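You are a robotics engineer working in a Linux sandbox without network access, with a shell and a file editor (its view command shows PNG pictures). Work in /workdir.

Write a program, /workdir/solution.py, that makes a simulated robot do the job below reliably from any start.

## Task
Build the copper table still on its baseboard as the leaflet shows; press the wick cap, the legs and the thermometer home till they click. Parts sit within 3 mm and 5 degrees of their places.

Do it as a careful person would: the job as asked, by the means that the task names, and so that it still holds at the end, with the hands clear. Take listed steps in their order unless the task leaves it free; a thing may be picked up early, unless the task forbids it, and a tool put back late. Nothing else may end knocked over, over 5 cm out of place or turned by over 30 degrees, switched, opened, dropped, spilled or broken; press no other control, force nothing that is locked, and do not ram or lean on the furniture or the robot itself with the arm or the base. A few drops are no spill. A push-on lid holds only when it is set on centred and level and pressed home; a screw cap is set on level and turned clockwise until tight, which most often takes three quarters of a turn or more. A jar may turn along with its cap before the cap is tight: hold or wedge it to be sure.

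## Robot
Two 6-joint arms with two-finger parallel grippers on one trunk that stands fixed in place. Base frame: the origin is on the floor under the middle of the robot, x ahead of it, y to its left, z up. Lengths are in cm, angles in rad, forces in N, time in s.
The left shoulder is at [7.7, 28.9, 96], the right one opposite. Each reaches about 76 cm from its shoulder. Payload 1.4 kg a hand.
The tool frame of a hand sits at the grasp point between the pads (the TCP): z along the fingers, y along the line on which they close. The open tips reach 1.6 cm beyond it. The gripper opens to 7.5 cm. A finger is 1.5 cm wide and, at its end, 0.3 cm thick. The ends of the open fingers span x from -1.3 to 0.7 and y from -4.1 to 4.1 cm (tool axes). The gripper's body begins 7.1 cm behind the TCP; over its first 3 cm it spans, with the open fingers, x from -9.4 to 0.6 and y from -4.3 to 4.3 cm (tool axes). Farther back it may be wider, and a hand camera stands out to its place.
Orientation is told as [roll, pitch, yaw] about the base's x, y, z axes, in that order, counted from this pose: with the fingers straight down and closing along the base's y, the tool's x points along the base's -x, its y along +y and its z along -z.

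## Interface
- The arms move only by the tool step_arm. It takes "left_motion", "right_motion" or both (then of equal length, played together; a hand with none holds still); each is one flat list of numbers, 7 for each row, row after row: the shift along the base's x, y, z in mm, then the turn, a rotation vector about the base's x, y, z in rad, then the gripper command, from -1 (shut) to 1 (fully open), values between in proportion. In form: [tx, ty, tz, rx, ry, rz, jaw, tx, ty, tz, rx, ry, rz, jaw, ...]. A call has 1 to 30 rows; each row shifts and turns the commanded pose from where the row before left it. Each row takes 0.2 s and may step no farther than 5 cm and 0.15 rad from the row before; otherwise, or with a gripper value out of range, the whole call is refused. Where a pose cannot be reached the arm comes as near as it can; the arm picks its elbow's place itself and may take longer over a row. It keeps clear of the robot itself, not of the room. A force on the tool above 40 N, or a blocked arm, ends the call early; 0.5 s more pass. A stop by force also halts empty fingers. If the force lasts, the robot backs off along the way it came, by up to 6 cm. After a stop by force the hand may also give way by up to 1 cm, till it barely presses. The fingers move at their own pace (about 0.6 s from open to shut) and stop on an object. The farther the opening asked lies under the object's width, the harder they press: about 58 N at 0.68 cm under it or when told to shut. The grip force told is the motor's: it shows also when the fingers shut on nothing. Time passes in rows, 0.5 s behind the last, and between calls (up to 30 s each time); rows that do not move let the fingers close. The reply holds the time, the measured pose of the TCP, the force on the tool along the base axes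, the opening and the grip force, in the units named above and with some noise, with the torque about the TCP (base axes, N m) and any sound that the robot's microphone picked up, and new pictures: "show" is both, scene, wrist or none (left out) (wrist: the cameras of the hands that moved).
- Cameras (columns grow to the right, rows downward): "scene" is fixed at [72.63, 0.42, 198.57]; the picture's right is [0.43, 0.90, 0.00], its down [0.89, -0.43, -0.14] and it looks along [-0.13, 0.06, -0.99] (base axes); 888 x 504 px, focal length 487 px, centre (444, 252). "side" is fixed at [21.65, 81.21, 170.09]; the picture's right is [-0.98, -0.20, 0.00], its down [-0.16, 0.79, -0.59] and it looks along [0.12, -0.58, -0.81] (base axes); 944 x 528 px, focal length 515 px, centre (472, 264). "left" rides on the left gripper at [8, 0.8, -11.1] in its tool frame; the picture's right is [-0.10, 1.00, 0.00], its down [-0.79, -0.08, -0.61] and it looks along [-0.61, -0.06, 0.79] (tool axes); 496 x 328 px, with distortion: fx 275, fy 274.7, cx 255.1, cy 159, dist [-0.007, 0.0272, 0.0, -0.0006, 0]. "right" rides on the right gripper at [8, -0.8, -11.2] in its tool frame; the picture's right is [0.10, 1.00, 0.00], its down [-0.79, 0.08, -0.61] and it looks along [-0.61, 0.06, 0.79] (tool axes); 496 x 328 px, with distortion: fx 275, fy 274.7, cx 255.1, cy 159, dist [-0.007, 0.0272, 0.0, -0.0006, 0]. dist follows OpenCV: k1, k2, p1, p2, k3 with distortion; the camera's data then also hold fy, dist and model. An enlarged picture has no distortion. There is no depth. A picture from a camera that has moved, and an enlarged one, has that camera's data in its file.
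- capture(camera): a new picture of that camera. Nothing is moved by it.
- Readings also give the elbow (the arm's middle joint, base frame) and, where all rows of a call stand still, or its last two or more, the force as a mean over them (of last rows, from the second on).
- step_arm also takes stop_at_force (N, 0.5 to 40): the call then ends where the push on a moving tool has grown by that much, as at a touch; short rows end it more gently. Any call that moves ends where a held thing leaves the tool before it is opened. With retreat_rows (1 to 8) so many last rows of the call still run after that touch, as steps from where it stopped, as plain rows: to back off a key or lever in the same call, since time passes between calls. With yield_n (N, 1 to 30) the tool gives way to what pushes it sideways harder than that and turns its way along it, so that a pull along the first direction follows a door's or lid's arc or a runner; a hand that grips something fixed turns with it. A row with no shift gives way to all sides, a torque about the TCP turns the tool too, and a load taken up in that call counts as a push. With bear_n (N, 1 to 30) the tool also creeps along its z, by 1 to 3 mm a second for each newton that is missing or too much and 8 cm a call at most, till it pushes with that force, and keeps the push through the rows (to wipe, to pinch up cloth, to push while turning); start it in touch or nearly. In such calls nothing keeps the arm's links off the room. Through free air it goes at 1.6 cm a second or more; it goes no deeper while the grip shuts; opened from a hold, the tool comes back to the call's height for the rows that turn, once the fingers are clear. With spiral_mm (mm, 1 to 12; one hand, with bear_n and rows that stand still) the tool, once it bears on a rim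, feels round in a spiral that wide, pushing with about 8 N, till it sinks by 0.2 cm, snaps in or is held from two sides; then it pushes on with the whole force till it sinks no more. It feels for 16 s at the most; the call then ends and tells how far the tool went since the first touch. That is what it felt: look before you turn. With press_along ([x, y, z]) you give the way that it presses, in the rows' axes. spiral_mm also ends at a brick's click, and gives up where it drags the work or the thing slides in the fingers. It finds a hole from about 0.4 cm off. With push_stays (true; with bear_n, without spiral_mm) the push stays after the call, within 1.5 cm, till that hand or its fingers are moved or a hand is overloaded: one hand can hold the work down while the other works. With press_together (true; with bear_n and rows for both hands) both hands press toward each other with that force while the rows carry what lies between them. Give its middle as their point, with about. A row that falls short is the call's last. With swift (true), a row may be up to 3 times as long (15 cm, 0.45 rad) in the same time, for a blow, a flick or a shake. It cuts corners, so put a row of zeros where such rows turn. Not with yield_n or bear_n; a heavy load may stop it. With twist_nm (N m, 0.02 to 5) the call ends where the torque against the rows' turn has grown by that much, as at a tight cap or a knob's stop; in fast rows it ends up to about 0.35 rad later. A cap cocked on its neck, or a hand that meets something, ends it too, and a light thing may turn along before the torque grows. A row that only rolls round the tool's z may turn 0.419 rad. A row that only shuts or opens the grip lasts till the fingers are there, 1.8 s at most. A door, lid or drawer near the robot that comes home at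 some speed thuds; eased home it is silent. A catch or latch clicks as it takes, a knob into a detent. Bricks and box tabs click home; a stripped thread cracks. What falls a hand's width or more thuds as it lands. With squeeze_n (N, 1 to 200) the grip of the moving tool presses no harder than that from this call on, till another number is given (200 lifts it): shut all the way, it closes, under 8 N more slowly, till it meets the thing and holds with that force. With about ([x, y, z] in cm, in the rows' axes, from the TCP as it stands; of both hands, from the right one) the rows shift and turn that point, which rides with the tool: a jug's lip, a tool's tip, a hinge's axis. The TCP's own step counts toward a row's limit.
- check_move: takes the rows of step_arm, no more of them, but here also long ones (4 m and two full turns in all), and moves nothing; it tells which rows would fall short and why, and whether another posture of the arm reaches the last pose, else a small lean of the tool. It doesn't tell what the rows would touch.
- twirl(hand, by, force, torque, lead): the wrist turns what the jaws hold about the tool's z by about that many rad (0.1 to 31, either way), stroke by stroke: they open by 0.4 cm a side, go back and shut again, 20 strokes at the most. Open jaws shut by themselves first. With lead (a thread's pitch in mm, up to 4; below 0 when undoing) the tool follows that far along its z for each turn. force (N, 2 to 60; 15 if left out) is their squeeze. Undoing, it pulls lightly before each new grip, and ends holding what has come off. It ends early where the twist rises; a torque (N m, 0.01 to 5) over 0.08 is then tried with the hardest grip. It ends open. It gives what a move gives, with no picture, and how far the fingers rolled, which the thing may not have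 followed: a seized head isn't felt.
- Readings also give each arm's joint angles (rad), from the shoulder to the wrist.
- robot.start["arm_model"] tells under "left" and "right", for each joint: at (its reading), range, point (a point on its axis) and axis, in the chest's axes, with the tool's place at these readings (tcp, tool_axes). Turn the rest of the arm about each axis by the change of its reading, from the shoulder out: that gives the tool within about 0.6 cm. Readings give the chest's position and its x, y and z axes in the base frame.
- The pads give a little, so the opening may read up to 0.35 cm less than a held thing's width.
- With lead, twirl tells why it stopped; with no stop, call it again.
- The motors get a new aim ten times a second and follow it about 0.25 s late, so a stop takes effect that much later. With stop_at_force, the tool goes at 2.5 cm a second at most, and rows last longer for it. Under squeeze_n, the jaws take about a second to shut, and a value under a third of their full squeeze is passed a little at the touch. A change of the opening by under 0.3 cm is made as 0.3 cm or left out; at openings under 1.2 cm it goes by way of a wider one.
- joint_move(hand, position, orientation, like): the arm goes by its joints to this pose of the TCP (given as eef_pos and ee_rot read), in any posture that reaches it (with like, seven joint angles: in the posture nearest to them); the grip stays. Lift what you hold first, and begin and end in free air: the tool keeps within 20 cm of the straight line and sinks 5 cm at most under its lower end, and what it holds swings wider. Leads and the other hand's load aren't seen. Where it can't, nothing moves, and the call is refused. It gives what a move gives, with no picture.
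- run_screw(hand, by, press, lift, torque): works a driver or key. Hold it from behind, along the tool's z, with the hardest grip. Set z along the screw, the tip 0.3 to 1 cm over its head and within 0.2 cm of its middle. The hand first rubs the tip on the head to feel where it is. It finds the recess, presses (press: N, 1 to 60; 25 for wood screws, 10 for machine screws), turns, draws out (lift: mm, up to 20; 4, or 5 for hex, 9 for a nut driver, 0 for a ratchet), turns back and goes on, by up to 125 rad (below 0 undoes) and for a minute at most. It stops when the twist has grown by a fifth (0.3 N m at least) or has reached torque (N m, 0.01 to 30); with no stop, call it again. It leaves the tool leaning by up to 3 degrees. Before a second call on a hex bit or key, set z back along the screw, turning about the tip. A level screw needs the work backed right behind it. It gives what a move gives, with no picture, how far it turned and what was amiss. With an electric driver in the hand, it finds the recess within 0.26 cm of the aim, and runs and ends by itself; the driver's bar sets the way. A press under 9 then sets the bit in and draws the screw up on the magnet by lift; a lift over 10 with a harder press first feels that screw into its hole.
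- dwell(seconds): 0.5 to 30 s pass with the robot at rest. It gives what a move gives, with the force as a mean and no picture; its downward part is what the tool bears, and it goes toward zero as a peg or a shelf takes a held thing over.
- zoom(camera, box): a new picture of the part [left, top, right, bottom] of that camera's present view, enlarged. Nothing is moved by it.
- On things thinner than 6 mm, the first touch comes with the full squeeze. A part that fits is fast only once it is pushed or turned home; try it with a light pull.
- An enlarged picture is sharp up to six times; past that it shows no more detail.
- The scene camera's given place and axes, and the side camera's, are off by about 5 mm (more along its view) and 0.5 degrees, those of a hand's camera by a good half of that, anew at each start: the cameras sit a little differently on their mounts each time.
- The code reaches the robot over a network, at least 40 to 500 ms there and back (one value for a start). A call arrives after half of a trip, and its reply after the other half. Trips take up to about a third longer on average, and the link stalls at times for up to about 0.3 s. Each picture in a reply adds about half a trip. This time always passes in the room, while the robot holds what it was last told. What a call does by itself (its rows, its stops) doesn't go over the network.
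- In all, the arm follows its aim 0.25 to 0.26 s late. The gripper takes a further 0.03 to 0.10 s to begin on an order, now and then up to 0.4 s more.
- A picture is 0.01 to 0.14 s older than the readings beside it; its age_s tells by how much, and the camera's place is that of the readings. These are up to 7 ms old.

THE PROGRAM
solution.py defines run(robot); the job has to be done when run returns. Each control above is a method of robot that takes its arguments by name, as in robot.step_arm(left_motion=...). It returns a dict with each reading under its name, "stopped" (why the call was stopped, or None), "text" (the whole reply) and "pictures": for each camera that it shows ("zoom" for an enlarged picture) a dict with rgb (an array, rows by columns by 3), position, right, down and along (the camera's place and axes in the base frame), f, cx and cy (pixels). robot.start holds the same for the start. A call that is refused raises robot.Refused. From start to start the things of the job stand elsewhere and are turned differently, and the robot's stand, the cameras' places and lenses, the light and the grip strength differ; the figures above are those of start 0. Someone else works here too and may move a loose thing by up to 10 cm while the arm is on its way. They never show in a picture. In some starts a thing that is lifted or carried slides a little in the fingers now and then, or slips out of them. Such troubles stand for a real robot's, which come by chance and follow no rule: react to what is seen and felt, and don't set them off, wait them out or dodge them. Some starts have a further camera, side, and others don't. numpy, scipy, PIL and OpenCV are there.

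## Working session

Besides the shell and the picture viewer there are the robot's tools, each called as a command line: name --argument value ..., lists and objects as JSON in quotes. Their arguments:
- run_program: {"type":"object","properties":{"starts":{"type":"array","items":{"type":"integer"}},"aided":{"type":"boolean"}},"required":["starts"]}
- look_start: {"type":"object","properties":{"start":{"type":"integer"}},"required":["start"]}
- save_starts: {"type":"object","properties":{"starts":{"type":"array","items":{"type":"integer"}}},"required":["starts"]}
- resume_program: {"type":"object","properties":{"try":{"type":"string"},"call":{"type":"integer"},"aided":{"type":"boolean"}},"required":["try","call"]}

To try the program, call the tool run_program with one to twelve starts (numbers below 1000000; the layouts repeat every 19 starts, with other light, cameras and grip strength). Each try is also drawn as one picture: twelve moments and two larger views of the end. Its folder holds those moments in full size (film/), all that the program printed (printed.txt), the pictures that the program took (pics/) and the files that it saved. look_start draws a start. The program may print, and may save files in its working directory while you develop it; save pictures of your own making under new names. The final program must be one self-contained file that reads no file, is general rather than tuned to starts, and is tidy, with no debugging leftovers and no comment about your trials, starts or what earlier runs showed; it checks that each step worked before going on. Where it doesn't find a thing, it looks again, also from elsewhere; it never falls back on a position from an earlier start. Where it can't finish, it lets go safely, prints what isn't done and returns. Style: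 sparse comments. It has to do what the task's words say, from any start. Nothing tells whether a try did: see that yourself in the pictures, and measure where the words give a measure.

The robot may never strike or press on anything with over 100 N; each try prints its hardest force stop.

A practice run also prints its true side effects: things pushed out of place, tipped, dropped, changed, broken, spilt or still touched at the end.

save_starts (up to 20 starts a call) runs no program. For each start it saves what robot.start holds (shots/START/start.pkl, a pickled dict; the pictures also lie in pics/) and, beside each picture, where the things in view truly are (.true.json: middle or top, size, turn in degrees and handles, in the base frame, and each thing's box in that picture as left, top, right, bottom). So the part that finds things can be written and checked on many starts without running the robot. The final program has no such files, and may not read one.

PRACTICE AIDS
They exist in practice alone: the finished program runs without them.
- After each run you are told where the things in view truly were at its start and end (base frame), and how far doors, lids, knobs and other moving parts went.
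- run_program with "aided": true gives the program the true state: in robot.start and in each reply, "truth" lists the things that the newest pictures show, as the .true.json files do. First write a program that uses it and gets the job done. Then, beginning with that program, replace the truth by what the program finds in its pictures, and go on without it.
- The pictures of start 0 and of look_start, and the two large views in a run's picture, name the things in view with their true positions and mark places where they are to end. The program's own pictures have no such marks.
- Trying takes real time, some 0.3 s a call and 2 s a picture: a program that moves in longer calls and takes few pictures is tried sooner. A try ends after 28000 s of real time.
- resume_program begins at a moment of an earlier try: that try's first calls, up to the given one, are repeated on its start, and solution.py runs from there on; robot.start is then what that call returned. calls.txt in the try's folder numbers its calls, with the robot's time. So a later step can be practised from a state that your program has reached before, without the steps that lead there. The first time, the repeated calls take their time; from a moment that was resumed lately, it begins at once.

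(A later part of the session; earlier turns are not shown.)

```bash
cd /workdir && cat src/d_view.py src/i_cell.py
```

```text
# ---------------------------------------------------------------- pictures

def camera_pose(pic):
    u, _, v = np.linalg.svd(np.c_[pic["right"], pic["down"], pic["along"]])
    return pose(pic["position"], u @ v)


class View:
    """An undistorted picture; T is the camera's pose."""

    def __init__(self, pic, T=None):
        self.T = camera_pose(pic) if T is None else T
        self.rgb, self.f = np.ascontiguousarray(pic["rgb"]), float(pic["f"])
        self.c = np.array([pic["cx"], pic["cy"]]) - 0.5
        self.size = np.array(self.rgb.shape[1::-1])
        if pic.get("dist") is not None:
            K = np.array([[self.f, 0, self.c[0]], [0, self.f, self.c[1]], [0, 0, 1]])
            lens = K * [[1, 1, 1], [1, pic.get("fy", self.f) / self.f, 1], [1, 1, 1]]
            maps = cv2.initUndistortRectifyMap(lens, np.array(pic["dist"], float), None, K, tuple(self.size), cv2.CV_32F)
            self.rgb = cv2.remap(self.rgb, *maps, cv2.INTER_CUBIC, borderMode=cv2.BORDER_REPLICATE)
        self._slopes = None

    @property
    def eye(self):
        return self.T[:3, 3]

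    @property
    def slopes(self):
        if self._slopes is None:
            lab = cv2.cvtColor(self.rgb.astype(np.float32) / 255, cv2.COLOR_RGB2Lab)
            light = 45 * np.log(lab[..., 0] + 25)
            img = np.dstack([cv2.GaussianBlur(light, (0, 0), 0.7), 1.5 * cv2.GaussianBlur(lab[..., 1:], (0, 0), 1.1)])
            slopes = [cv2.Sobel(img, cv2.CV_32F, 1 - k, k, scale=0.125) for k in (0, 1)]
            grain = max(0.12, float(np.median(norm(slopes[0][::5, ::5], axis=2))))
            self._slopes = [s / grain for s in slopes]
        return self._slopes

    def project(self, P):
        Q = apply(inv(self.T), P)
        return self.c + self.f * Q[..., :2] / np.maximum(Q[..., 2:], 0.5)

    def rays(self, uv):
        q = (np.asarray(uv, float) - self.c) / self.f
        return np.concatenate([q, np.ones_like(q[..., :1])], -1) @ self.T[:3, :3].T

    def on_plane(self, uv, z):
        d = self.rays(uv)
        return self.eye + d * ((z - self.eye[2]) / np.minimum(d[..., 2:], -0.02))

    def holds(self, uv, margin=3):
        return ((uv > margin) & (uv < self.size - 1 - margin)).all(-1)

    def outline(self, shape, T, others=(), spacing=5):
        """Visible edge points of a shape, their pixels and their normals in the picture."""
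        step = spacing * norm(apply(T, shape.centre) - self.eye) / self.f
        P, D = shape.edges(T, self.eye, step)
        uv = self.project(P)
        keep = self.holds(uv)
        for other, To in others:
            keep[keep] = ~other.hides(To, P[keep], self.eye)
        P, D, uv = P[keep], D[keep], uv[keep]
        return P, uv, unit(self.project(P + 0.01 * D) - uv)[:, ::-1] * [1, -1]

    def edges_near(self, uv, n, reach, most=4):
        """Offsets along the normals at which the picture has an edge, and how clear each is (0 to 1)."""
        s, t = np.arange(-reach - 1, reach + 2.0), n[:, ::-1] * [1, -1]
        at = uv[:, None, None] + s[:, None, None] * n[:, None, None] + np.array([[-2], [0], [2]]) * t[:, None, None]
        grid = at.reshape(len(uv), -1, 2).astype(np.float32)
        gx, gy = (cv2.remap(g, grid, None, cv2.INTER_LINEAR).reshape(*at.shape[:3], 3).mean(2) for g in self.slopes)
        across = norm(gx * n[:, None, :1] + gy * n[:, None, 1:], axis=2)
        along = norm(gx * t[:, None, :1] + gy * t[:, None, 1:], axis=2)
        a, b, c = across[:, :-2], across[:, 1:-1], across[:, 2:]
        strength = np.where((b > a) & (b >= c), np.maximum(b - 1.5 * along[:, 1:-1] - 0.7, 0), 0)
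        offset = s[1:-1] + np.clip(0.5 * (a - c) / np.minimum(a - 2 * b + c, -1e-6), -0.5, 0.5)
        best = np.argsort(-strength, axis=1)[:, :most]
        strength = np.take_along_axis(strength, best, 1)
        return np.take_along_axis(offset, best, 1), strength / (strength + 3)

    def pull(self, P, n, about):
        """Pixels along n that the points move for a shift and for a turn about a point."""
        Q = apply(inv(self.T), P)
        g = self.f / Q[:, 2:] * np.c_[n, -(n * Q[:, :2]).sum(1) / Q[:, 2]] @ self.T[:3, :3].T
        return np.c_[g, np.cross(P - about, g)]

    def around(self, point, radius):
        """The part of the picture that shows the room round a point."""
        uv, half = self.project(point), 1.3 * radius * self.f / norm(point - self.eye) + 10
        lo = np.clip(uv - half, 0, self.size - 24).astype(int)
        hi = np.clip(uv + half, lo + 24, self.size).astype(int)
        cx, cy = self.c + 0.5 - lo
        return View(dict(rgb=self.rgb[lo[1]:hi[1], lo[0]:hi[0]], f=self.f, cx=cx, cy=cy), self.T)

    def smaller(self, k):
        size = (self.size / k).astype(int)
        rgb = cv2.resize(self.rgb[:int(size[1] * k), :int(size[0] * k)], tuple(size), interpolation=cv2.INTER_AREA)
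        cx, cy = (self.c + 0.5) / k
        return View(dict(rgb=rgb, f=self.f / k, cx=cx, cy=cy), self.T)

    def edge_maps(self, pad):
        """For each of 12 directions, how much more of such an edge lies at a pixel than round about."""
        gx, gy = self.slopes
        xx, xy, yy = (cv2.GaussianBlur((a * b).sum(2), (0, 0), 0.8) for a, b in ((gx, gx), (gx, gy), (gy, gy)))
        maps = []
        for a in np.arange(12) * np.pi / 12:
            across = np.maximum(xx * np.cos(a) ** 2 + xy * np.sin(2 * a) + yy * np.sin(a) ** 2, 0).astype(np.float32)
            m = np.maximum(np.sqrt(across) - 1.3 * np.sqrt(np.abs(xx + yy - across)), 0)
            m = cv2.GaussianBlur(m / (m + 3), (0, 0), 0.8)
            maps.append(np.pad(m - 0.7 * cv2.blur(m, (15, 15)), pad))
        return maps


def slide(maps, pad, uv, n, window):
    """The edge score of an outline at every shift of up to `window` pixels."""
    total = np.zeros((2 * window + 1,) * 2, np.float32)
    bins = np.round(heading(n) / (np.pi / 12)).astype(int) % 12
    for (u, v), b in zip(np.round(uv).astype(int) + pad - window, bins):
        total += maps[b][v:v + 2 * window + 1, u:u + 2 * window + 1]
    return total


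def peaks(score, count, apart):
    top = np.flatnonzero(score >= cv2.dilate(score, np.ones((2 * apart + 1,) * 2, np.uint8)))
    top = top[np.argsort(-score.flat[top])[:count]]
    return [(score.flat[i], np.array(np.unravel_index(i, score.shape)[::-1])) for i in top]


def belief(shift, turn, axes=np.eye(3)):
    """An information matrix from the doubts in place (cm) and turn (degrees) along the given axes."""
    axes = np.kron(np.eye(2), axes)
    return axes @ np.diag(np.r_[np.ones(3) * shift, np.ones(3) * turn * DEG] ** -2.0) @ axes.T


class Fit:
    """Moves a group of shapes, rigidly tied to the pose T, onto the edges in the pictures."""

    def __init__(self, views, group, T, prior, others=(), gates=(10, 5, 3), mean=None):
        mean = T if mean is None else mean
        for reach in gates:
            J, offsets, clear = [np.zeros((0, 6))], [np.zeros((0, 4))], [np.zeros((0, 4))]
            placed = [(shape, T @ L) for shape, L in group]
            for view in views:
                for i, (shape, Ts) in enumerate(placed):
                    P, uv, n = view.outline(shape, Ts, placed[:i] + placed[i + 1:] + list(others))
                    if len(P):
                        o, w = view.edges_near(uv, n, reach + 1)
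                        J.append(view.pull(P, n, T[:3, 3])), offsets.append(o), clear.append(w)
            J, offsets, clear = map(np.concatenate, (J, offsets, clear))
            d, away = np.zeros(6), gap(mean, T)
            for sigma in np.geomspace(reach * 0.6, max(0.8, reach * 0.2), 7):
                miss = offsets - (J @ d)[:, None]
                w = clear * np.exp(-0.5 * (miss / sigma) ** 2)
                w /= 0.15 + w.sum(1, keepdims=True)
                trust = 0.15 / max(sigma, 1) ** 2
                self.info = trust * (J.T * w.sum(1)) @ J
                d += 1.3 * np.linalg.solve(self.info + prior, trust * J.T @ (w * miss).sum(1) - prior @ (away + d))
            T = nudged(T, d)
        near = (clear * np.exp(-0.5 * ((offsets - (J @ d)[:, None]) / 1.0) ** 2)).max(1)
        self.T, self.count, self.total = T, len(near), near.sum()
        self.score = self.total / max(self.count, 20)
        self.strain = gap(mean, T) @ prior @ gap(mean, T)


def hunt(view, maps, group, guesses, window, others=()):
    """Slides each guessed pose over the picture; gives the best as (score, guess, pixel shift)."""
    pad, found = (len(maps[0]) - view.size[1]) // 2, []
    for T in guesses:
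        placed = [(shape, T @ L) for shape, L in group]
        lines = [view.outline(*placed[i], placed[:i] + placed[i + 1:] + list(others), 3) for i in range(len(placed))]
        uv, n = (np.concatenate([line[k] for line in lines]) for k in (1, 2))
        if len(uv) > 10:
            score = slide(maps, pad, uv, n, window) / np.sqrt(len(uv))
            found += [(s, T, at - window) for s, at in peaks(score, 3, 2)]
    return sorted(found, key=lambda c: -c[0])


def likeliest(view, group, guesses, others, reach, count):
    """The few guessed poses, unlike each other, that come within `reach` of fitting a picture best."""
    shape, L = group[0]
    pixel = norm(apply(guesses[0] @ L, shape.centre) - view.eye) / view.f
    k = max(1, shape.radius / 35 / pixel)
    small, window, kept = view.smaller(k), int(reach / pixel / k) + 2, []
    for _, T, _ in hunt(small, small.edge_maps(window), group, guesses, window, others):
        if len(kept) < count and all(norm(gap(T, U) * [1, 1, 1, 4, 4, 4]) > 0.7 for U in kept):
            kept.append(T)
    return kept


def seek(views, group, T, prior, others=(), guesses=None):
    """A fit that may start further off than the edges lie apart."""
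    doubt, (shape, L) = np.linalg.inv(prior), group[0]
    centre, starts, small = apply(T @ L, shape.centre), [T], []
    for view in views:
        J = view.pull(np.array([centre, centre]), np.eye(2), T[:3, 3])
        spread = 3 * np.sqrt(np.linalg.eigvalsh(J @ doubt @ J.T)[1])
        k = float(np.clip(min(spread / 15, shape.radius * view.f / norm(centre - view.eye) / 35), 1, 4))
        small.append(view.smaller(k))
        window = int(min(spread / k, 150)) + 2
        for _, guess, shift in hunt(small[-1], small[-1].edge_maps(window), group, guesses or [T], window, others)[:3 if guesses else 2]:
            start = nudged(guess, doubt @ J.T @ np.linalg.solve(J @ doubt @ J.T + np.eye(2), shift * k))
            if guess is not T or norm(shift) > 2.5:
                starts.append(start)
    if len(starts) > 1:
        fits = [Fit(small, group, start, prior, others, (6, 4), T) for start in starts]
        starts = [max(fits, key=lambda fit: fit.total - 0.3 * fit.strain).T]
    return Fit(views, group, starts[0], prior, others, (10, 5, 3), T)

# ---------------------------------------------------------------- the two arms at the table

PARK = {"left": np.array([1.45, -0.25, 1.95, 1.3, 0, 0]), "right": np.array([-1.45, -0.25, 1.95, 1.3, 0, 0])}
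CLEAR = 0.3


class Cell:
    def __init__(self, robot):
        self.link = Link(robot)
        self.arms = [Arm(self.link, name) for name in HANDS]
        self.fixed = [Camera(self.link, name) for name in ("scene", "side") if name in robot.start["pictures"]]
        self.things = [Body(kind) for kind in CORES for _ in range(3 if kind == "leg" else 1)]
        self.board, self.corners, self.changes, self.calibrated = self.named("baseboard"), None, None, False

    def other(self, arm):
        return self.arms[arm is self.arms[0]]

    def named(self, kind):
        return next(body for body in self.things if body.kind == kind)

    def besides(self, *bodies):
        return [body for body in self.things if body.local is not None and body not in bodies]

    def hiding(self, camera, *but):
        """The solids that may stand between a camera and the given bodies."""
        return solids(b for b in self.besides(*but) if b.sure) + [s for arm in self.arms for s in screens(arm, arm is camera)]

    def travel(self, arm, q):
        room, part = Room(solids(self.besides(arm.load)), self.other(arm)), arm.load
        way = room.route(arm, q, arm.width, (part.shape, part.local)) if part else room.route(arm, q, arm.jaw)
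        arm.refuge = None
        arm.follow(way)
        if np.abs(q - arm.q).max() > 0.03:
            arm.follow([q])
        arm.refuge = arm.T

    def park(self, *arms):
        for arm in arms or sorted(self.arms, key=lambda arm: -arm.T[2, 3]):
            if np.abs(PARK[arm.name] - arm.q).max() > 0.15:
                self.travel(arm, PARK[arm.name])
            arm.drift, arm.refuge = arm.stand, None

    def register(self, camera, focus, radius, *but, doubt=0.2):
        """A picture of the room round a point, with the camera's place corrected by what it sees of the still."""
        view, F, still = camera.look(focus, radius), pose(focus), [b for b in self.besides(*but) if self.board.bears(b)]
        group = sorted([(b.shape, inv(F) @ b.T) for b in still], key=lambda g: norm(apply(g[1], g[0].centre)))
        fit = seek([view], group, F, belief(doubt, 0.3), self.hiding(camera, *still))
        view.tied = fit.score > 0.25 and fit.count > 60
        if view.tied:
            camera.drift, view.T = F @ inv(fit.T) @ camera.drift, F @ inv(fit.T) @ view.T
        return view

    def watch(self, arm, postures, eyes, part, placed, focus, own, hiding):
        """Takes a hand to the posture from which it best sees a part from across the line of sight `own`, if it can."""
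        sight = unit(focus - eyes)
        score = norm(np.cross(sight, own), axis=1) * np.minimum(norm(sight[:, :2], axis=1) + 0.2, 1) - 0.004 * norm(focus - eyes, axis=1)
        score = score * 0.6 ** failed(arm, postures)
        best = np.argsort(-score)[:30]
        for i in best:
            P = part.shape.edges(placed, eyes[i], 0.4)[0]
            seen = ~np.any([shape.hides(To, P, eyes[i]) for shape, To in hiding], 0)
            score[i] *= np.average(seen, weights=1 / (3 + norm(P - focus, axis=1)))
        room = Room(solids(self.besides()), self.other(arm))
        for i in best[np.argsort(-score[best])][:4]:
            try:
                way = room.route(arm, postures[i], arm.jaw)
            except Mishap:
                continue
            arm.follow(way)
            return True
        return False

    def lookouts(self, wanted):
        """The fixed cameras, then the hands' cameras over one place after another."""
        for camera in self.fixed:
            if self.board.sure:
                self.register(camera, self.board.centre, 20, doubt=1)
            whole = camera.whole()
            view = camera.mosaic(whole)
            if camera.before:
                lost = [(b.shape, b.before) for b in wanted if b.before is not None]
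                moved = solids(b for b in self.besides() if b.sure and (b.before is None or norm(b.T - b.before) > 1))
                changes = Changes(view, camera.before, whole, lost, moved)
                self.changes = self.changes or changes
                yield camera, changes
            yield camera, Survey(view)
        if self.calibrated or not self.board.sure:
            places = [body.centre for body in self.besides() if not body.sure]
            for point in places + [np.array([x, y, TABLE]) for x in (40, 66) for y in (42, 12, -12, -42)]:
                arm = self.arms[int(point[1] < 0)]
                postures, eyes = vantages(arm, Room(solids(self.besides()), self.other(arm)), point, (28, 38), TABLE + 14)
                if len(postures) and not arm.load:
                    self.travel(arm, postures[np.argmax(unit(eyes - point)[:, 2])])
                    yield arm, Survey(arm.whole())
                    self.park(arm)

    def examine(self, part, fits, eye):
        """Looks at a part from near by and from the side, and takes the fit that this bears out best."""
        shape, T = part.shape, fits[0].T
        point, own = apply(T, shape.centre), unit(apply(T, shape.centre) - eye)
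        part.put(T)
        for arm in self.arms[::1 if point[1] > 0 else -1]:
            room, hiding = Room(solids(self.besides()), self.other(arm)), solids(self.besides(part))
            if not arm.load and self.watch(arm, *vantages(arm, room, point, (24, 31, 39), TABLE + 11), part, T, point, own, hiding):
                break
        else:
            return
        view, hiding, best = arm.look(point, shape.radius + 3.5), self.hiding(arm, part), 0
        self.park(arm)
        for fit in fits[:6]:
            F = pose(apply(fit.T, shape.centre))
            doubt = np.linalg.inv(fit.info + belief(2, 12)) + np.linalg.inv(belief([0.5, 0.5, 1], 2, rot(swing(EZ, own))))
            near = seek([view], [(shape, inv(F) @ fit.T)], F, np.linalg.inv(doubt), hiding)
            worth = near.score + 0.5 * fit.score - 0.005 * near.strain
            if near.score > CLEAR * part.faint and worth > best:
                part.put(grounded(shape, end_for_end(view, part, near.T @ inv(F) @ fit.T, hiding), 0.35))
                best, part.sure = worth, True
        if part.sure and part.kind == "cooler":
            part.put(respun([view], part, hiding))

    def track(self, part, fits, survey, others):
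        """Examines the likeliest places of a part that has strayed."""
        shape, likely = part.shape, []
        puzzled = isinstance(survey, Changes) and max(fit.score for fit in fits) < 0.6
        for fit in fits + (survey.find(part.kind, as_leaning(part.kind), others) if puzzled else []):
            support = self.changes.support(shape, fit.T, self.hiding(self.fixed[0], part)) if self.changes else 1
            if fit.score > 0.25 * part.faint and support > 0.3:
                worth = fit.score * support * np.sqrt(survey.covered([(shape, fit.T)]).sum()) * (1.3 if fit in fits else 1)
                likely.append((worth, apply(fit.T, shape.centre), fit))
        likely.sort(key=lambda place: -place[0])
        for _ in range(3):
            if likely and not part.sure:
                near = [fit for _, point, fit in likely if norm(point - likely[0][1]) < shape.radius]
                likely, part.clicked = [place for place in likely if place[2] not in near], False
                self.examine(part, near, survey.view.eye)

    def find(self, body, camera, survey):
        """Places a thing by its best fit in a survey."""
        kind, known, ring = body.kind, body.local is not None, self.named("ring")
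        riders = {b: inv(body.T) @ b.T for b in self.besides(body) if body.bears(b)}
        if kind == "block" and not known:
            riders = dict(zip((b for b in self.things if b.kind == "leg"), (pose([x, 0, 0.6]) for x in PEGS)))
        extras, others = [(b.shape, L) for b, L in riders.items()], self.hiding(camera, body, *riders)
        fits = [refine(survey.view, [(body.shape, np.eye(4)), *extras], body.T, 0.4, 2, others)] if known else []
        if kind == "rest" and ring.sure and ring.parent is None:
            fits.append(best_spin([survey.view], kind, shifted(ring.T, EZ * (TABLE - ring.T[2, 3])), others, SPANS[kind]))
        strayed = self.calibrated and kind in KIT
        fits += survey.find(kind, as_laid_out(kind) * (kind != "leg") + (as_fallen(kind) if strayed else []), others, extras)
        if not fits:
            return
        fit = max(fits, key=merit)
        stays = body.parent and norm(fit.T[:3] - body.T[:3], axis=0)[2:] @ [5, 1] < 0.8
        if body.parent and self.board.bears(body) and fit.score < 0.45:
            body.sure = fits[0].score > 0.12 or fits[0].count < 25
        elif strayed and not stays:
            self.track(body, fits, survey, others)
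        elif fit.score > max(0.2, body.clarity):
            if not stays:
                body.put(fit.T)
            turn = np.sqrt(np.linalg.inv(fit.info + belief(1, 20))[5, 5])
            body.clarity, body.sure = fit.score, fit.score > 0.32 and (stays or kind not in ("ring", "cooler") or turn < 1.3 * DEG)
            for rider in [] if known else riders:
                rider.parent, rider.local, rider.sure = body, riders[rider], True

    def search(self):
        """Looks for whatever is not surely placed, from one camera after another."""
        wanted = [body for body in self.things if not body.sure]
        for body in wanted:
            body.clarity, self.changes = 0, None
        for camera, survey in self.lookouts(wanted) if wanted else ():
            if self.corners is None:
                self.corners = survey.corners
            for body in wanted:
                if not body.sure:
                    self.find(body, camera, survey)
            if all(body.sure for body in wanted if body.kind != "rest"):
                break
        for body in wanted:
            body.sure, body.clarity = body.sure or self.calibrated and body.clarity > 0, 0
        self.park()
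        if self.calibrated and all(body.sure for body in self.besides()):
            for camera in self.fixed:
                camera.before = camera.whole()
            for body in self.besides():
                body.before = body.T

    def glance(self):
        """Checks with the scene camera that each thing is still where it was."""
        camera, view = self.fixed[0], None
        for body in sorted((b for b in self.besides() if b.sure and not b.clicked and not isinstance(b.parent, Arm)), key=lambda b: b.centre[1]):
            if view is None or view.holds(view.project(apply(body.T, body.shape.points))).mean() < 0.9:
                view = camera.look(body.centre + max(18 - body.shape.radius, 0) * EY, 26)
            fit = refine(view, [(body.shape, np.eye(4))], body.T, 0.3, 1, self.hiding(camera, body))
            moved = norm(apply(fit.T, body.shape.centre) - body.centre) > (0.5 if body is self.board else 1)
            if fit.count > 25:
                body.sure, body.clarity = fit.score > max(0.13, 0.6 * body.clarity) and not moved, fit.score

    def calibrate(self):
        """Looks at the baseboard from several sides and works out the offsets of the arms and of their stand."""
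        board, sights, x, middle = self.board, [], np.zeros(30), pose(self.board.T[:3, 3])
        first, drifts, corners = [(b, b.T) for b in self.besides() if not b.parent], [c.drift for c in self.fixed], self.corners
        doubt = np.r_[np.tile(np.r_[np.array([1, 1, 1, 3, 3, 3]) * DEG, np.full(3, 0.3), np.full(3, 0.3 * DEG)], 2),
                      1.5, 1.5, 0.7, 0.5 * DEG, DEG, 2 * DEG]

        def misses(x):
            level = np.array([0, 0, 1, 1, 1, 0])
            stand, table = (nudged(middle, x[24:] * mask) @ inv(middle) for mask in (level, 1 - level))
            for arm, own in zip(self.arms, x[:24].reshape(2, 12)):
                arm.bias, arm.mount, arm.stand, arm.drift = own[:6], nudged(arm.given_mount, own[6:]), stand, stand
            for body, T in first:
                body.put(table @ T)
            for camera, drift in zip(self.fixed, drifts):
                camera.drift, self.corners = table @ drift, apply(table, corners)
            out = [W @ gap(T @ inv(stand @ forward(arm.name, arm.true(raw)) @ arm.mount) @ board.T @ inv(L), seen)
                   for arm, raw, T, L, seen, W in sights]
            return np.r_[np.ravel([r / (1 + r @ r / 30) ** 0.25 for r in out]), x / doubt]

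        misses(x)
        for arm in self.arms:
            postures, eyes = vantages(arm, Room(solids(self.besides()), self.other(arm)), board.centre, (25, 33, 42), TABLE + 16)
            apart, good = 0.02 * eyes[:, 2] - norm(postures[:, 4:], axis=1), 0
            for i in range(min(9, len(postures))):
                q = postures[np.argmax(apart)]
                apart = np.minimum(apart if i else np.inf, norm((postures - q) * [1.5, 1.5, 1.5, 1, 1, 0.6], axis=1))
                self.travel(arm, q)
                view = arm.zoom((70, 0), (426, 235))
                F, wide = pose(view.eye), 3.5 if good == 0 else 2 if good < 3 else 0.8
                along, L = unit(board.centre - view.eye), inv(F) @ board.T
                guesses = [nudged(F, np.r_[along * a, along * b * DEG] * wide) for a in (-0.5, 0, 0.5) for b in (-1.4, -0.7, 0, 0.7, 1.4)]
                fit = seek([view], [(board.shape, L)], F, belief(0.6 * wide, wide), self.hiding(arm, board), guesses)
                if fit.score > 0.35 and fit.count > 150:
                    spread = np.linalg.inv(fit.info + belief(9, 30)) + np.linalg.inv(belief(0.06, 0.08))
                    sights.append((arm, arm.motors() + arm.loose, view.T, L, fit.T, np.linalg.cholesky(np.linalg.inv(spread)).T))
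                    for _ in range(3):
                        r = misses(x)
                        J = np.array([misses(x + d) - r for d in np.diag(doubt) / 100]).T * 100
                        x = x - doubt * np.linalg.lstsq(J, r, rcond=None)[0]
                    misses(x)
                    good += 1
                if good == 6:
                    break
            if good < 3:
                raise Mishap("the %s hand's camera does not find the baseboard" % arm.name)
            self.park(arm)
        self.glance()
        self.calibrated = board.sure
        return np.mean(misses(x) ** 2)
```

```bash
cd /workdir && cat src/f_arm.py src/h_plan.py src/c_parts.py
```

```text
# ---------------------------------------------------------------- cameras and arms

# For each joint: the dead band of its friction and the slack of its gears (rad), and its stiffness (N m / rad).
FRICTION = np.array([2.2, 11, 4.2, 2.8, 2.8, 2.8]) * 1e-3
SLACK = np.array([2.4, 0.5, 0.3, 0.2, 0.5, 0.7]) * 1e-3
STIFF = np.array([76, 76, 76, 11, 9.5, 9.5])
OPEN = 7.5


class Mishap(Exception):
    """A step did not go as meant."""


class Link:
    """The robot, its newest readings and the clicks that it has heard."""

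    def __init__(self, robot):
        self.robot, self.start, self.readings, self.clicks = robot, robot.start, dict(robot.start), 0

    def call(self, control, **arguments):
        try:
            reply = getattr(self.robot, control)(**arguments)
        except self.robot.Refused as refusal:
            raise Mishap("a call was refused: %s" % refusal)
        self.clicks += any(line.startswith("heard") and ("snap" in line or "click" in line) for line in reply["text"].splitlines())
        if control == "step_arm":
            self.readings.update(reply)
        return reply


class Camera:
    """A fixed camera; `drift` corrects its given place."""

    def __init__(self, link, name):
        self.link, self.name, self.drift, self.before = link, name, np.eye(4), None
        self.lens = View(link.start["pictures"][name])

    def placed(self, given=None):
        return self.drift @ self.lens.T

    def zoom(self, lo, hi):
        pic = self.link.call("zoom", camera=self.name, box=[int(x) for x in (*lo, *hi)])["pictures"]["zoom"]
        return View(pic, self.placed(camera_pose(pic)))

    def look(self, point, radius):
        """An enlarged picture of the room round a point."""
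        lens, p = self.lens, apply(inv(self.placed()), point)
        depth = max(p[2], 1.0)
        half = lens.size * np.clip(radius * lens.f * norm(p) / depth ** 2 / lens.size[1], 1 / 12, 0.5)
        middle = np.clip(lens.c + lens.f * p[:2] / depth, half, lens.size - half)
        return self.zoom(middle - half, middle + half)

    def whole(self):
        pic = self.link.call("capture", camera=self.name)["pictures"][self.name]
        return View(pic, self.placed(camera_pose(pic)))

    def mosaic(self, whole):
        """The whole view again, pieced together from nine enlarged pictures."""
        rgb, f, c = cv2.resize(whole.rgb, None, fx=3, fy=3, interpolation=cv2.INTER_CUBIC), 3 * whole.f, 3 * whole.c + 1
        for corner in itertools.product(range(3), repeat=2):
            lo, hi = whole.size * corner // 3, whole.size * np.add(corner, 1) // 3
            tile, patch = self.zoom(lo, hi), rgb[3 * lo[1]:3 * hi[1], 3 * lo[0]:3 * hi[0]]
            M = np.c_[f / tile.f * np.eye(2), c - f / tile.f * tile.c - 3 * lo]
            sharp = cv2.warpAffine(tile.rgb, M, patch.shape[1::-1], flags=cv2.INTER_CUBIC, borderMode=cv2.BORDER_REPLICATE)
            light, own = (cv2.blur(np.float32(image), (41, 41), borderType=cv2.BORDER_REFLECT) + 4 for image in (patch, sharp))
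            patch[:] = np.clip(sharp * light / own + 0.5, 0, 255)
        return View(dict(rgb=rgb, f=f, cx=c[0] + 0.5, cy=c[1] + 0.5), whole.T)


def sag(q):
    """How far the links bend under their own weight, unseen by the motors."""
    upper, fore, hand = np.moveaxis(np.sin(np.cumsum(q[..., 1:4], -1) - [0, CRANK, CRANK]), -1, 0)
    sideways = 0.3 * np.sin(q[..., 4]) * np.cos(q[..., 1:4].sum(-1) - CRANK)
    return DEG * np.stack([0 * hand, 0.43 * upper + 0.26 * (fore - 1), 0.36 * (fore - 1) + 0.15 * hand, 0.6 * hand, sideways, 0 * hand], -1)


class Arm(Camera):
    """Works in true poses: `bias`, `mount` and `drift` correct what the motors and the camera's data tell.

    `lead` is how far each joint's command is ahead of its motor, `loose` how far its link is.
    """

    def __init__(self, link, name):
        super().__init__(link, name)
        self.jaw, self.stand, self.load, self.refuge, self.shunned = OPEN, np.eye(4), None, None, []
        self.bias, self.lead, self.loose = np.zeros((3, 6))
        self.mount = self.given_mount = inv(read_pose(link.start, name)) @ self.lens.T

    def motors(self, given=None):
        read = read_pose(self.link.readings, self.name) if given is None else given @ inv(self.given_mount)
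        return inverse(self.name, read)[0]

    def true(self, raw):
        return raw + self.bias + sag(raw)

    def raw(self, q):
        return q - self.bias - sag(q - self.bias)

    @property
    def q(self):
        return self.true(self.motors() + self.loose)

    @property
    def T(self):
        return self.drift @ forward(self.name, self.q)

    @property
    def width(self):
        return self.link.readings[self.name + "_grip_width"]

    def placed(self, given=None):
        return self.drift @ forward(self.name, self.true(self.motors(given) + self.loose)) @ self.mount

    def solve(self, T):
        q, slack = inverse(self.name, inv(self.drift) @ T)
        raw = self.raw(q)
        stretch = np.minimum(slack + 0.02, (raw[..., 2] - CRANK - 0.12) / 4)
        return q, np.minimum(stretch, np.minimum(raw - LOW, HIGH - raw).min(-1))

    def send(self, aims, **options):
        """One row for each set of joint commands; tells whether the robot took them all as given."""
        taken = True
        for i in range(0, len(aims), 30):
            before, part = self.motors(), aims[i:i + 30]
            poses = forward(self.name, np.vstack([before + self.lead, part]))
            rows = np.c_[gap(poses[:-1], poses[1:]) * [10, 10, 10, 1, 1, 1], np.full(len(part), self.jaw / 3.75 - 1)]
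            reply = self.link.call("step_arm", **{self.name + "_motion": rows.ravel().tolist()}, **options)
            self.loose = np.clip(self.loose + before - self.motors(), -SLACK, SLACK)
            self.lead = np.zeros(6) if reply["stopped"] else part[-1] - self.motors()
            if reply["stopped"]:
                raise Mishap("the %s arm was stopped: %s" % (self.name, reply["stopped"]))
            if "leant on" in reply["text"]:
                raise Mishap("the %s arm has touched something" % self.name)
            taken &= "out of reach" not in reply["text"]
        return taken

    def steer(self, aim, pace=0.02):
        start = self.motors() + self.lead
        return self.send(np.linspace(start, aim, int(np.abs(aim - start).max() / pace) + 3)[1:])

    def settle(self, before):
        """After a move in free air, a joint that has turned is led by just its dead band."""
        moved = self.motors() - before
        self.lead = np.where(np.abs(moved) > 0.0035, FRICTION * np.sign(moved), np.clip(self.lead, -FRICTION, FRICTION))

    def play(self, path, free=True):
        """One row for each posture; a joint that turns back is first led across its dead band."""
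        path, band, before = np.vstack([self.q, path]), FRICTION + SLACK, self.motors()
        sides = [np.clip((self.lead - self.loose) / band, -1, 1)]
        for d in np.diff(path, axis=0):
            sides.append(np.clip(sides[-1] + d / 0.003, -1, 1))
        if (np.abs(self.lead) > 0.035).any():
            self.steer(before + FRICTION * sides[0])
        self.send((self.raw(path) + band * np.array(sides))[1:])
        if free:
            self.settle(before)
            far = np.ptp(path, axis=0) > 0.03
            self.loose, self.lead = np.where(far, -SLACK * sides[-1], self.loose), np.where(far, FRICTION * sides[-1], self.lead)

    def line(self, T, free=True):
        start = self.T
        d = gap(start, T)
        n = int(max(norm(d[:3]) / 1.0, norm(d[3:]) / 0.06)) + 1
        q, slack = self.solve(np.array([nudged(start, d * (i + 1) / n) for i in range(n)]))
        if slack.min() < -0.03:
            raise Mishap("a pose is out of the %s arm's reach" % self.name)
        self.play(q, free)

    def trim(self, T, point=PAD):
        """A fine move for a point of the tool; a joint that would bring more doubt than gain stays still."""
        weights, before = 1 / np.r_[0.03, 0.03, 0.1, np.full(3, 0.45 * DEG)], self.motors()
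        J, miss = (rates(self.name, self.q, point) * weights).T, gap(self.T @ pose(point), T @ pose(point)) * weights
        used = np.array(list(itertools.product((0, 1), repeat=6)))
        d = np.linalg.pinv(J * used[:, None]) @ miss * used
        aims = np.where(used, self.loose + d + (FRICTION + SLACK) * np.sign(d), 0.6 * self.lead)
        doubt = used * norm(J, axis=0) * (0.0003 + 0.15 * np.abs(aims - d - self.lead))
        self.steer(before + aims[np.argmin(((d @ J.T - miss) ** 2 + doubt ** 2).sum(1))], 0.003)
        self.settle(before)

    def reach(self, T, within=0.1, tries=4):
        """Goes straight to a pose, then takes out what the soft joints leave."""
        for i in range(tries):
            off = norm(gap(self.T, T) * [1, 1, 0.7, 8, 8, 8])
            if off > within * (1 + 0.4 * i):
                self.line(T) if off > 0.6 else self.trim(T)

    def lower(self, depth, step):
        """Goes straight down in short steps; tells whether nothing held the hand up."""
        start = self.T
        for down in np.linspace(0, depth, int(abs(depth) / step) + 2)[1:]:
            self.line(shifted(start, -down * EZ), False)
            if self.T[2, 3] - start[2, 3] + down > 0.6:
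                return False
        return True

    def pressing(self, q, force):
        """The commands that push straight down: each joint is led on by as much as its share of the force bends it."""
        bend = rates(self.name, q, PAD)[..., 2] * -force / 100 / STIFF
        return self.raw(q) + bend + np.clip(bend, -FRICTION, FRICTION)

    def bear(self, T, force):
        return self.steer(self.pressing(self.solve(T)[0], force))

    def stroke(self, T, force, sway):
        """Pushes down firmly for a moment, rocking the hand by some degrees, and lets off again."""
        rise = [self.pressing(self.solve(T)[0], f) for f in np.linspace(3, force, int(force / 2.5))]
        rocked = [nudged(T, sway * DEG * np.r_[0, 0, 0, np.cos(a), np.sin(a), 0]) for a in np.arange(8 if sway else 2) * 45 * DEG]
        return self.send([*rise[1:], *self.pressing(self.solve(np.array(rocked))[0], force), *rise[::-1]])

    def relax(self):
        """Takes off whatever push the hand's readings show."""
        for _ in range(5):
            force, torque = (np.array(self.link.readings[self.name + key]) for key in ("_contact_force", "_torque"))
            if norm(force) < 7:
                break
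            self.lead = -rates(self.name, self.q, np.zeros(3)) @ np.r_[force / 100, torque] / STIFF
            self.steer(self.motors() + 0.25 * self.lead)
        self.lead = np.zeros(6)

    def follow(self, postures):
        """Goes through the postures, easing into and out of each."""
        path, u = [self.q], np.linspace(0, 1, 40)
        for q in postures:
            T = forward(self.name, path[-1] + np.outer(u, q - path[-1]))
            d = gap(T[:-1], T[1:])
            rows = np.r_[0, np.cumsum(np.maximum(norm(d[:, :3], axis=1) / 4.0, norm(d[:, 3:], axis=1) / 0.12))]
            pace = np.r_[0.4, np.ones(int(rows[-1])), 0.45, 0.15]
            path += list(path[-1] + np.outer(np.interp(np.cumsum(pace) / pace.sum() * rows[-1], rows, u), q - path[-1]))
        self.play(path[1:])

    def grip(self, width, **options):
        self.jaw = float(np.clip(width, 0, OPEN))
        self.send(np.tile(self.motors() + self.lead, (4, 1)), **options)
        if self.load is None:
            self.lead = np.clip(self.lead, -FRICTION, FRICTION)

# ---------------------------------------------------------------- the steps, and how each part is held

# on, at: its seat; gates: the heights over the seat at which it enters something; play: how far aside it may be then;
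# turns: in how many turned ways it fits (36 for round parts); click: the push (N) to allow for;
# pads: (height on its axis, width there, cost) of the places to grip it
Part = collections.namedtuple("Part", "on at gates play turns click squeeze pads")
KIT = {
    "burner": Part("baseboard", (BURNER_X, 0, BOARD_TOP), [0.62], 0.11, 36, 0, 200, [(2.0, 5.2, 0)]),
    "cap": Part("burner", (0, 0, 2.76), [0.84], 0.06, 36, 14, 200, [(1.4, 2.7, 0)]),
    "leg": Part("baseboard", (BURNER_X, 0, BOARD_TOP), [1.41], 0.06, 36, 20, 200, [(5, 1, 0), (6.5, 1, 0.1), (8, 1, 0.3)]),
    "ring": Part("baseboard", (BURNER_X, 0, BOARD_TOP + 9), [1.0], 0.13, 3, 0, 200, [(0.45, 2.3, 0)]),
    "boiler": Part("ring", (0, 0, -2.2), [2.55], 0.1, 36, 0, 200, [(8.15, 5, 0)]),
    "sieve": Part("boiler", (0, 0, 5.38), [3.1], 0.1, 36, 0, 200, [(5.1, 1.27, 0)]),
    "glass": Part("baseboard", (GLASS_X, 0, BOARD_TOP), [0.52], 0.11, 36, 0, 25, [(3.4, 3.8, 0)]),
    "cooler": Part("baseboard", (PEDESTAL_X, 0, 8.03), [0.84], 0.06, 1, 0, 200, [(5, 5.74, 0), (6.6, 5.74, 0.1)]),
    "coil": Part("cooler", (0, 0, 0.3), [7.5, 5, 1.6], 0.1, 36, 0, 200, [(9, 1.88, 0), (4.8, 5.3, 2), (0.9, 0.56, 3)]),
    "head": Part("boiler", (0, 0, 7.7), [3.3, 1.3], 0.07, 1, 0, 200, [(8.7, 2.16, 0)]),
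    "thermometer": Part("head", (0, 0, 5.62), [3.67], 0.08, 36, 18, 200, [(5, 3.6, 0), (2.6, 0.47, 2)]),
}
# Further pads for a part that has fallen over, each with its distance from the axis.
SPARE = {"burner": [(1, 5.2, 0.5, 0)], "sieve": [(1.9, 4.58, 1, 0)], "head": [(2.2, 0.91, 2, 13)], "leg": [(2, 1, 1, 0)]}
# A tight part is pressed straight first, then rocked by so many degrees.
SWAYS = {"thermometer": [0, 2, 3, 2, 4], "leg": [0, 1.5], "cap": [0, 1.5]}
Plan = collections.namedtuple("Plan", "cost arm hold width")
TURNS = spin(np.arange(36) * 10 * DEG)
NO_PLAN = Plan(np.inf, None, None, None)
LOOSE = 1.4


@functools.lru_cache
def holds(kind, tumbled):
    """Tool poses in a part's frame, by hold and by turn about its axis; the widths and costs of the holds."""
    lies, found = kind in ("coil", "thermometer"), []
    leans, handiest = (np.arange(-180, 180, 8), 80 if lies else 40) if lies or tumbled else (np.arange(-24, 100, 8), 12)
    points = [(-0.3, -5.65), (-0.3, 5.65)] if kind == "ring" else [(0, 0)]
    pads = [(*pad, 0) for pad in KIT[kind].pads] + SPARE.get(kind, []) * tumbled
    for (z, width, cost, aside), lean, (x, y) in itertools.product(pads, leans, points):
        R = tool(0, lean * DEG)
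        ways = [(0 * EZ, 0), (-0.55 * R[:, 2], 0.8)][:1 + (lies or tumbled)]
        if kind == "ring" or kind == "leg" and tumbled:
            # What lies flat on the table is pinched with the very corners of the fingertips.
            up = EZ if kind == "ring" else -np.sign(R[0, 2]) * EX
            ways = [ways[0], (up * (np.abs(up @ R) @ [0.7, 0, 1] - 0.35), 3)]
        # A lying leg may be met aslant: the closing fingers swing it round.
        slants = (0, -0.5, 0.5) if kind == "leg" and tumbled and lean % 24 == 12 else (0,)
        found += [(pose(aside * EX) @ TURNS @ pose([x, y, z], rot(slant * EX)) @ pose(shy - R @ PAD, R), width,
                   cost + more + abs(lean - handiest) / 80 + 8 * abs(slant)) for slant in slants for shy, more in ways[slant != 0:]]
    if kind == "thermometer":
        found += [(TURNS @ pose(5 * EZ - 2.45 * R[:, 2], R), 1.03, 2) for R in tool(0, 0, [-90 * DEG, 90 * DEG])]
    return tuple(map(np.array, zip(*found)))


def holds_between(part, *poses):
    return holds(part.kind, bool(min(T[2, 2] for T in poses) < 0.95))


def opening(width):
    return np.minimum(width + LOOSE, OPEN)


def failed(arm, q):
    """How often a step has gone wrong in about this posture."""
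    return sum(np.abs(q - bad).max(-1) < 0.3 for bad in arm.shunned)


def effort(arm, room, T, width, wanted=True, push=0):
    """How awkward each tool pose is for an arm: infinite where it is out of reach or has no room."""
    q, slack = arm.solve(T)
    cost = 7 * np.maximum(0.18 - slack, 0) + 0.3 * np.abs(q[..., 4]) + 0.1 * np.abs(q[..., 5])
    cost = np.where((slack > 0.025) & wanted, cost + 1.5 * failed(arm, q), np.inf)
    ok = np.isfinite(cost)
    if push and ok.any():
        aims = arm.pressing(q[ok], push)
        free = (aims > LOW + [0, 0, CRANK + 0.1, 0, 0, 0]).all(1) & (aims < HIGH).all(1) & (trunk_gap(arm, aims) > 0.3)
        cost[ok] += np.where(free, 2 * np.abs(aims - q[ok]).max(1), np.inf)
        ok = np.isfinite(cost)
    if room is not None and ok.any():
        fingers, rest, _ = room.gaps(arm, q[ok], np.broadcast_to(width, ok.shape)[ok]).T
        crowd = 2.5 * np.maximum(0.65 - fingers, 0) + 0.6 * np.maximum(1.6 - rest, 0)
        cost[ok] += np.where((fingers > 0.08) & (rest > 0.1), crowd, np.inf)
    return cost


def best_turn(cost, turns):
    """For each hold, the least cost among the turns that leave a part looking the same."""
    return np.tile(cost.reshape(*cost.shape[:-1], turns, -1).min(-2), turns)


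def way_out(arm, room, T, width, rise):
    """The shift that takes open fingers clear of a part, if there is one and the hand can also rise."""
    back = -T[:3, 2]
    ways = unit([back, 2 * back + EZ, back + EZ, back + 2.5 * EZ, EZ, back - 0.4 * EZ, EZ]) * np.r_[np.full(6, 4.5), rise][:, None]
    q, slack = arm.solve(shifted(T, ways[:, None] * np.linspace(0.2, 1, 5)[:, None]))
    gaps = room.gaps(arm, q, width)
    score = np.minimum(gaps[..., 0], 0.6).mean(1) + 0.3 * gaps[:, -1, :2].min(1) - 0.02 * np.arange(7)
    ok = (slack.min(1) > 0.01) & (gaps[..., :2].min((1, 2)) > 0.05)
    if slack[-1].min() > 0.01 and gaps[-1, :, 1].min() > 0.05 and ok[:-1].any():
        return ways[np.argmax(np.where(ok, score, -9)[:-1])]


SIGHT = unit([-0.4, 0, 0.92])


def vantages(arm, room, point, ranges, lowest=0):
    """Postures with room to spare from which a hand's camera has the point in clear view, and where that camera is."""
    yaw, lean, far = np.reshape(np.meshgrid(np.arange(24) * 15 * DEG, np.arange(-12, 73, 12) * DEG, ranges), (3, -1))
    R = tool(yaw, lean)
    eye = point - R @ SIGHT * far[:, None]
    T = pose(eye - R @ arm.mount[:3, 3], R)
    q, slack = arm.solve(T)
    ok = (slack > 0.1) & (np.minimum(T[:, 2, 3], eye[:, 2] - 2) > lowest)
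    ok[ok] = room.gaps(arm, q[ok], arm.jaw).min(-1) > 1.9
    return q[ok], eye[ok]


# ---------------------------------------------------------------- the kit, as the leaflet draws it

TABLE = 74.0
BOARD_TOP, BURNER_X, PEDESTAL_X, GLASS_X = 1.8, -8.5, 4.5, 11.8
THIRDS = [5.8 * np.array([np.cos(a), np.sin(a)]) for a in np.radians([90, 210, 330])]
PEGS = (-9.25, -5.75, -2.25)


def slab(length, width, low, high, round_off):
    corners, b = [(1, 1), (-1, 1), (-1, -1), (1, -1), (1, 1)], round_off
    levels = ((b, low), (0, low + b), (0, high - b), (b, high))
    body = Hull([(x * (length - u), y * (width - u), z) for x, y in corners[:4] for u, z in levels])
    return [body] + [Tube([(x * (length - b), y * (width - b), z) for x, y in corners], b) for z in (high - b, low + b)]


def hole(radius, z, at):
    return hoop(radius, radius + 0.01, z - 0.02, z + 0.002, at, skip=(0, 1, 2))


def baseboard():
    t = BOARD_TOP
    socket = [(0.53, t), (0.845, t), (0.845, 3.21), (0.625, 3.21), (0.53, 3.07)]
    return Shape(*slab(15.98, 7.48, 0.2, t, 0.28),
                 hoop(2.8, 2.96, t, 2.42, (BURNER_X, 0)), hoop(2.14, 2.29, t, 2.32, (GLASS_X, 0)),
                 Lathe([(0, t), (3.38, t), (3.38, 8.03), (0, 8.03)], (PEDESTAL_X, 0), skip=(2,)),
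                 hoop(2.98, 3.38, 8.03, 8.87, (PEDESTAL_X, 0), notch=0.23),
                 *[Lathe(socket, p + [BURNER_X, 0], skip=(0, 4)) for p in THIRDS], grain=0.35)


def worm():
    u, turns = np.linspace(0, 1, 7)[:-1], 23.62
    ease = u + 0.78 * u * (1 - u)
    a = np.r_[2.27 * (u - 1), np.linspace(0, turns, 53), turns + 2.27 * (1 - u[::-1])]
    r = 2.37 * np.r_[ease, np.ones(53), ease[::-1]]
    z = np.r_[2.29 + 0.39 * u, np.linspace(2.68, 6.87, 53), 7.28 - 0.41 * u[::-1]]
    funnel = [(0, 7.05), (0.25, 7.05), (0.9, 8.12), (0.94, 8.12), (0.94, 9.7), (0.85, 9.7), (0.52, 9.2), (0.52, 8.2), (0, 8.2)]
    return Shape(Tube(np.r_[[[0, 0, 0]], np.c_[r * np.cos(a), r * np.sin(a), z]], 0.282), Lathe(funnel, skip=(2, 7)))


SHAPES = {
    "baseboard": baseboard(),
    "block": Shape(*slab(11.25, 3, 0, 2.2, 0.15), *[hole(0.57, 2.2, (x, 0)) for x in PEGS]),
    "rest": Shape(box((-4.3, -4.3, 0), (4.3, 4.3, 0.55)), box((-4.3, -4.3, 0.55), (-3.2, 4.3, 1.8)), box((3.2, -4.3, 0.55), (4.3, 4.3, 1.8))),
    "leaflet": Shape(Hull([(x, y + d, z) for x in (-21.1, 21.1) for y, z in ((0, 0.1), (15.15, 26.4)) for d in (0, 0.3)],
                          [(0, 2), (4, 6), (0, 4), (2, 6)]), box((-21, 0.4, 0), (21, 19.3, 0.2), False), grain=0.7),
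    "burner": Shape(Lathe([(0, 0), (2.6, 0), (2.6, 2.12), (2.12, 2.76), (1, 2.76), (1, 3.45), (0.91, 3.6), (0, 3.6)])),
    "cap": Shape(Lathe([(0, 1.1), (1.02, 1.1), (1.02, 0), (1.35, 0), (1.35, 1.39), (1.06, 1.6), (0.4, 1.6), (0.4, 2.04),
                        (0.375, 2.04), (0.375, 2.6), (0, 2.6)], skip=(1, 5), lines=[(1.355, 1.39)])),
    "leg": Shape(Lathe([(0, 0), (0.5, 0), (0.5, 9), (0.29, 9), (0.29, 9.6), (0.1, 10), (0, 10)])),
    "ring": Shape(hoop(4.5, 6.8, 0, 0.3), *[hole(0.405, 0.3, p) for p in THIRDS]),
    "boiler": Shape(Lathe([(0, 0), (3.38, 0), (4.05, 0.5), (4.4, 2.55), (4.75, 2.55), (4.75, 2.95), (4.47, 2.95), (4.53, 4),
                           (4.3, 5), (3.6, 6), (2.5, 6.75), (2.5, 8.8), (2.44, 8.8), (2.44, 6.8), (0, 1)], skip=(3, 10, 12, 13))),
    "sieve": Shape(Lathe([(0, 0), (2.02, 0), (2.29, 0.44), (2.29, 3.42), (2.56, 3.42), (2.56, 3.56), (2.2, 3.56), (2.2, 0.2),
                          (0.2, 0.2), (0.2, 4.26), (0.635, 4.26), (0.635, 5.4), (0.5, 5.6), (0, 5.6)])),
    "glass": Shape(Lathe([(0, 0), (1.9, 0), (1.9, 4.6), (1.72, 4.6), (1.72, 0.32), (0, 0.32)], clear=True,
                         lines=[(1.92, 1.34), (1.92, 2.46), (1.92, 3.58)])),
    "cooler": Shape(Lathe([(0, 0), (2.87, 0), (2.87, 7.56), (2.9, 7.56), (2.9, 7.8), (2.82, 7.8), (2.82, 0.2), (0, 0.2)], skip=(2,)),
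                    Tube([(2.8, 0, 0.71), (5.8, 0, 0.69), (6.55, 0, 0.38)], 0.28)),
    "coil": worm(),
    "head": Shape(Lathe([(0, 3), (2.6, 1.2), (2.6, 0), (2.82, 0), (2.82, 1.39), (3.43, 2.3), (3.74, 3.3), (3.59, 4.3), (3.03, 5.3),
                         (2.01, 6.3), (1.18, 7.3), (1.08, 8), (1.08, 9.29), (0.27, 9.29), (0.27, 8), (0, 8)], skip=(1, 14)),
                  Tube([(0.8, 0, 7.9), (3.73, 0, 9.05), (7.2, 0, 9.2), (10.71, 0, 7.41), (12.64, 0, 4.7), (13, 0, 3.15), (13, 0, 0)], 0.457)),
    "thermometer": Shape(Lathe([(0, 0), (0.1, 0), (0.233, 0.4), (0.233, 3.67), (0.69, 3.67), (0.69, 4.47), (1.8, 4.47), (1.8, 5.5), (0, 5.5)])),
}
```

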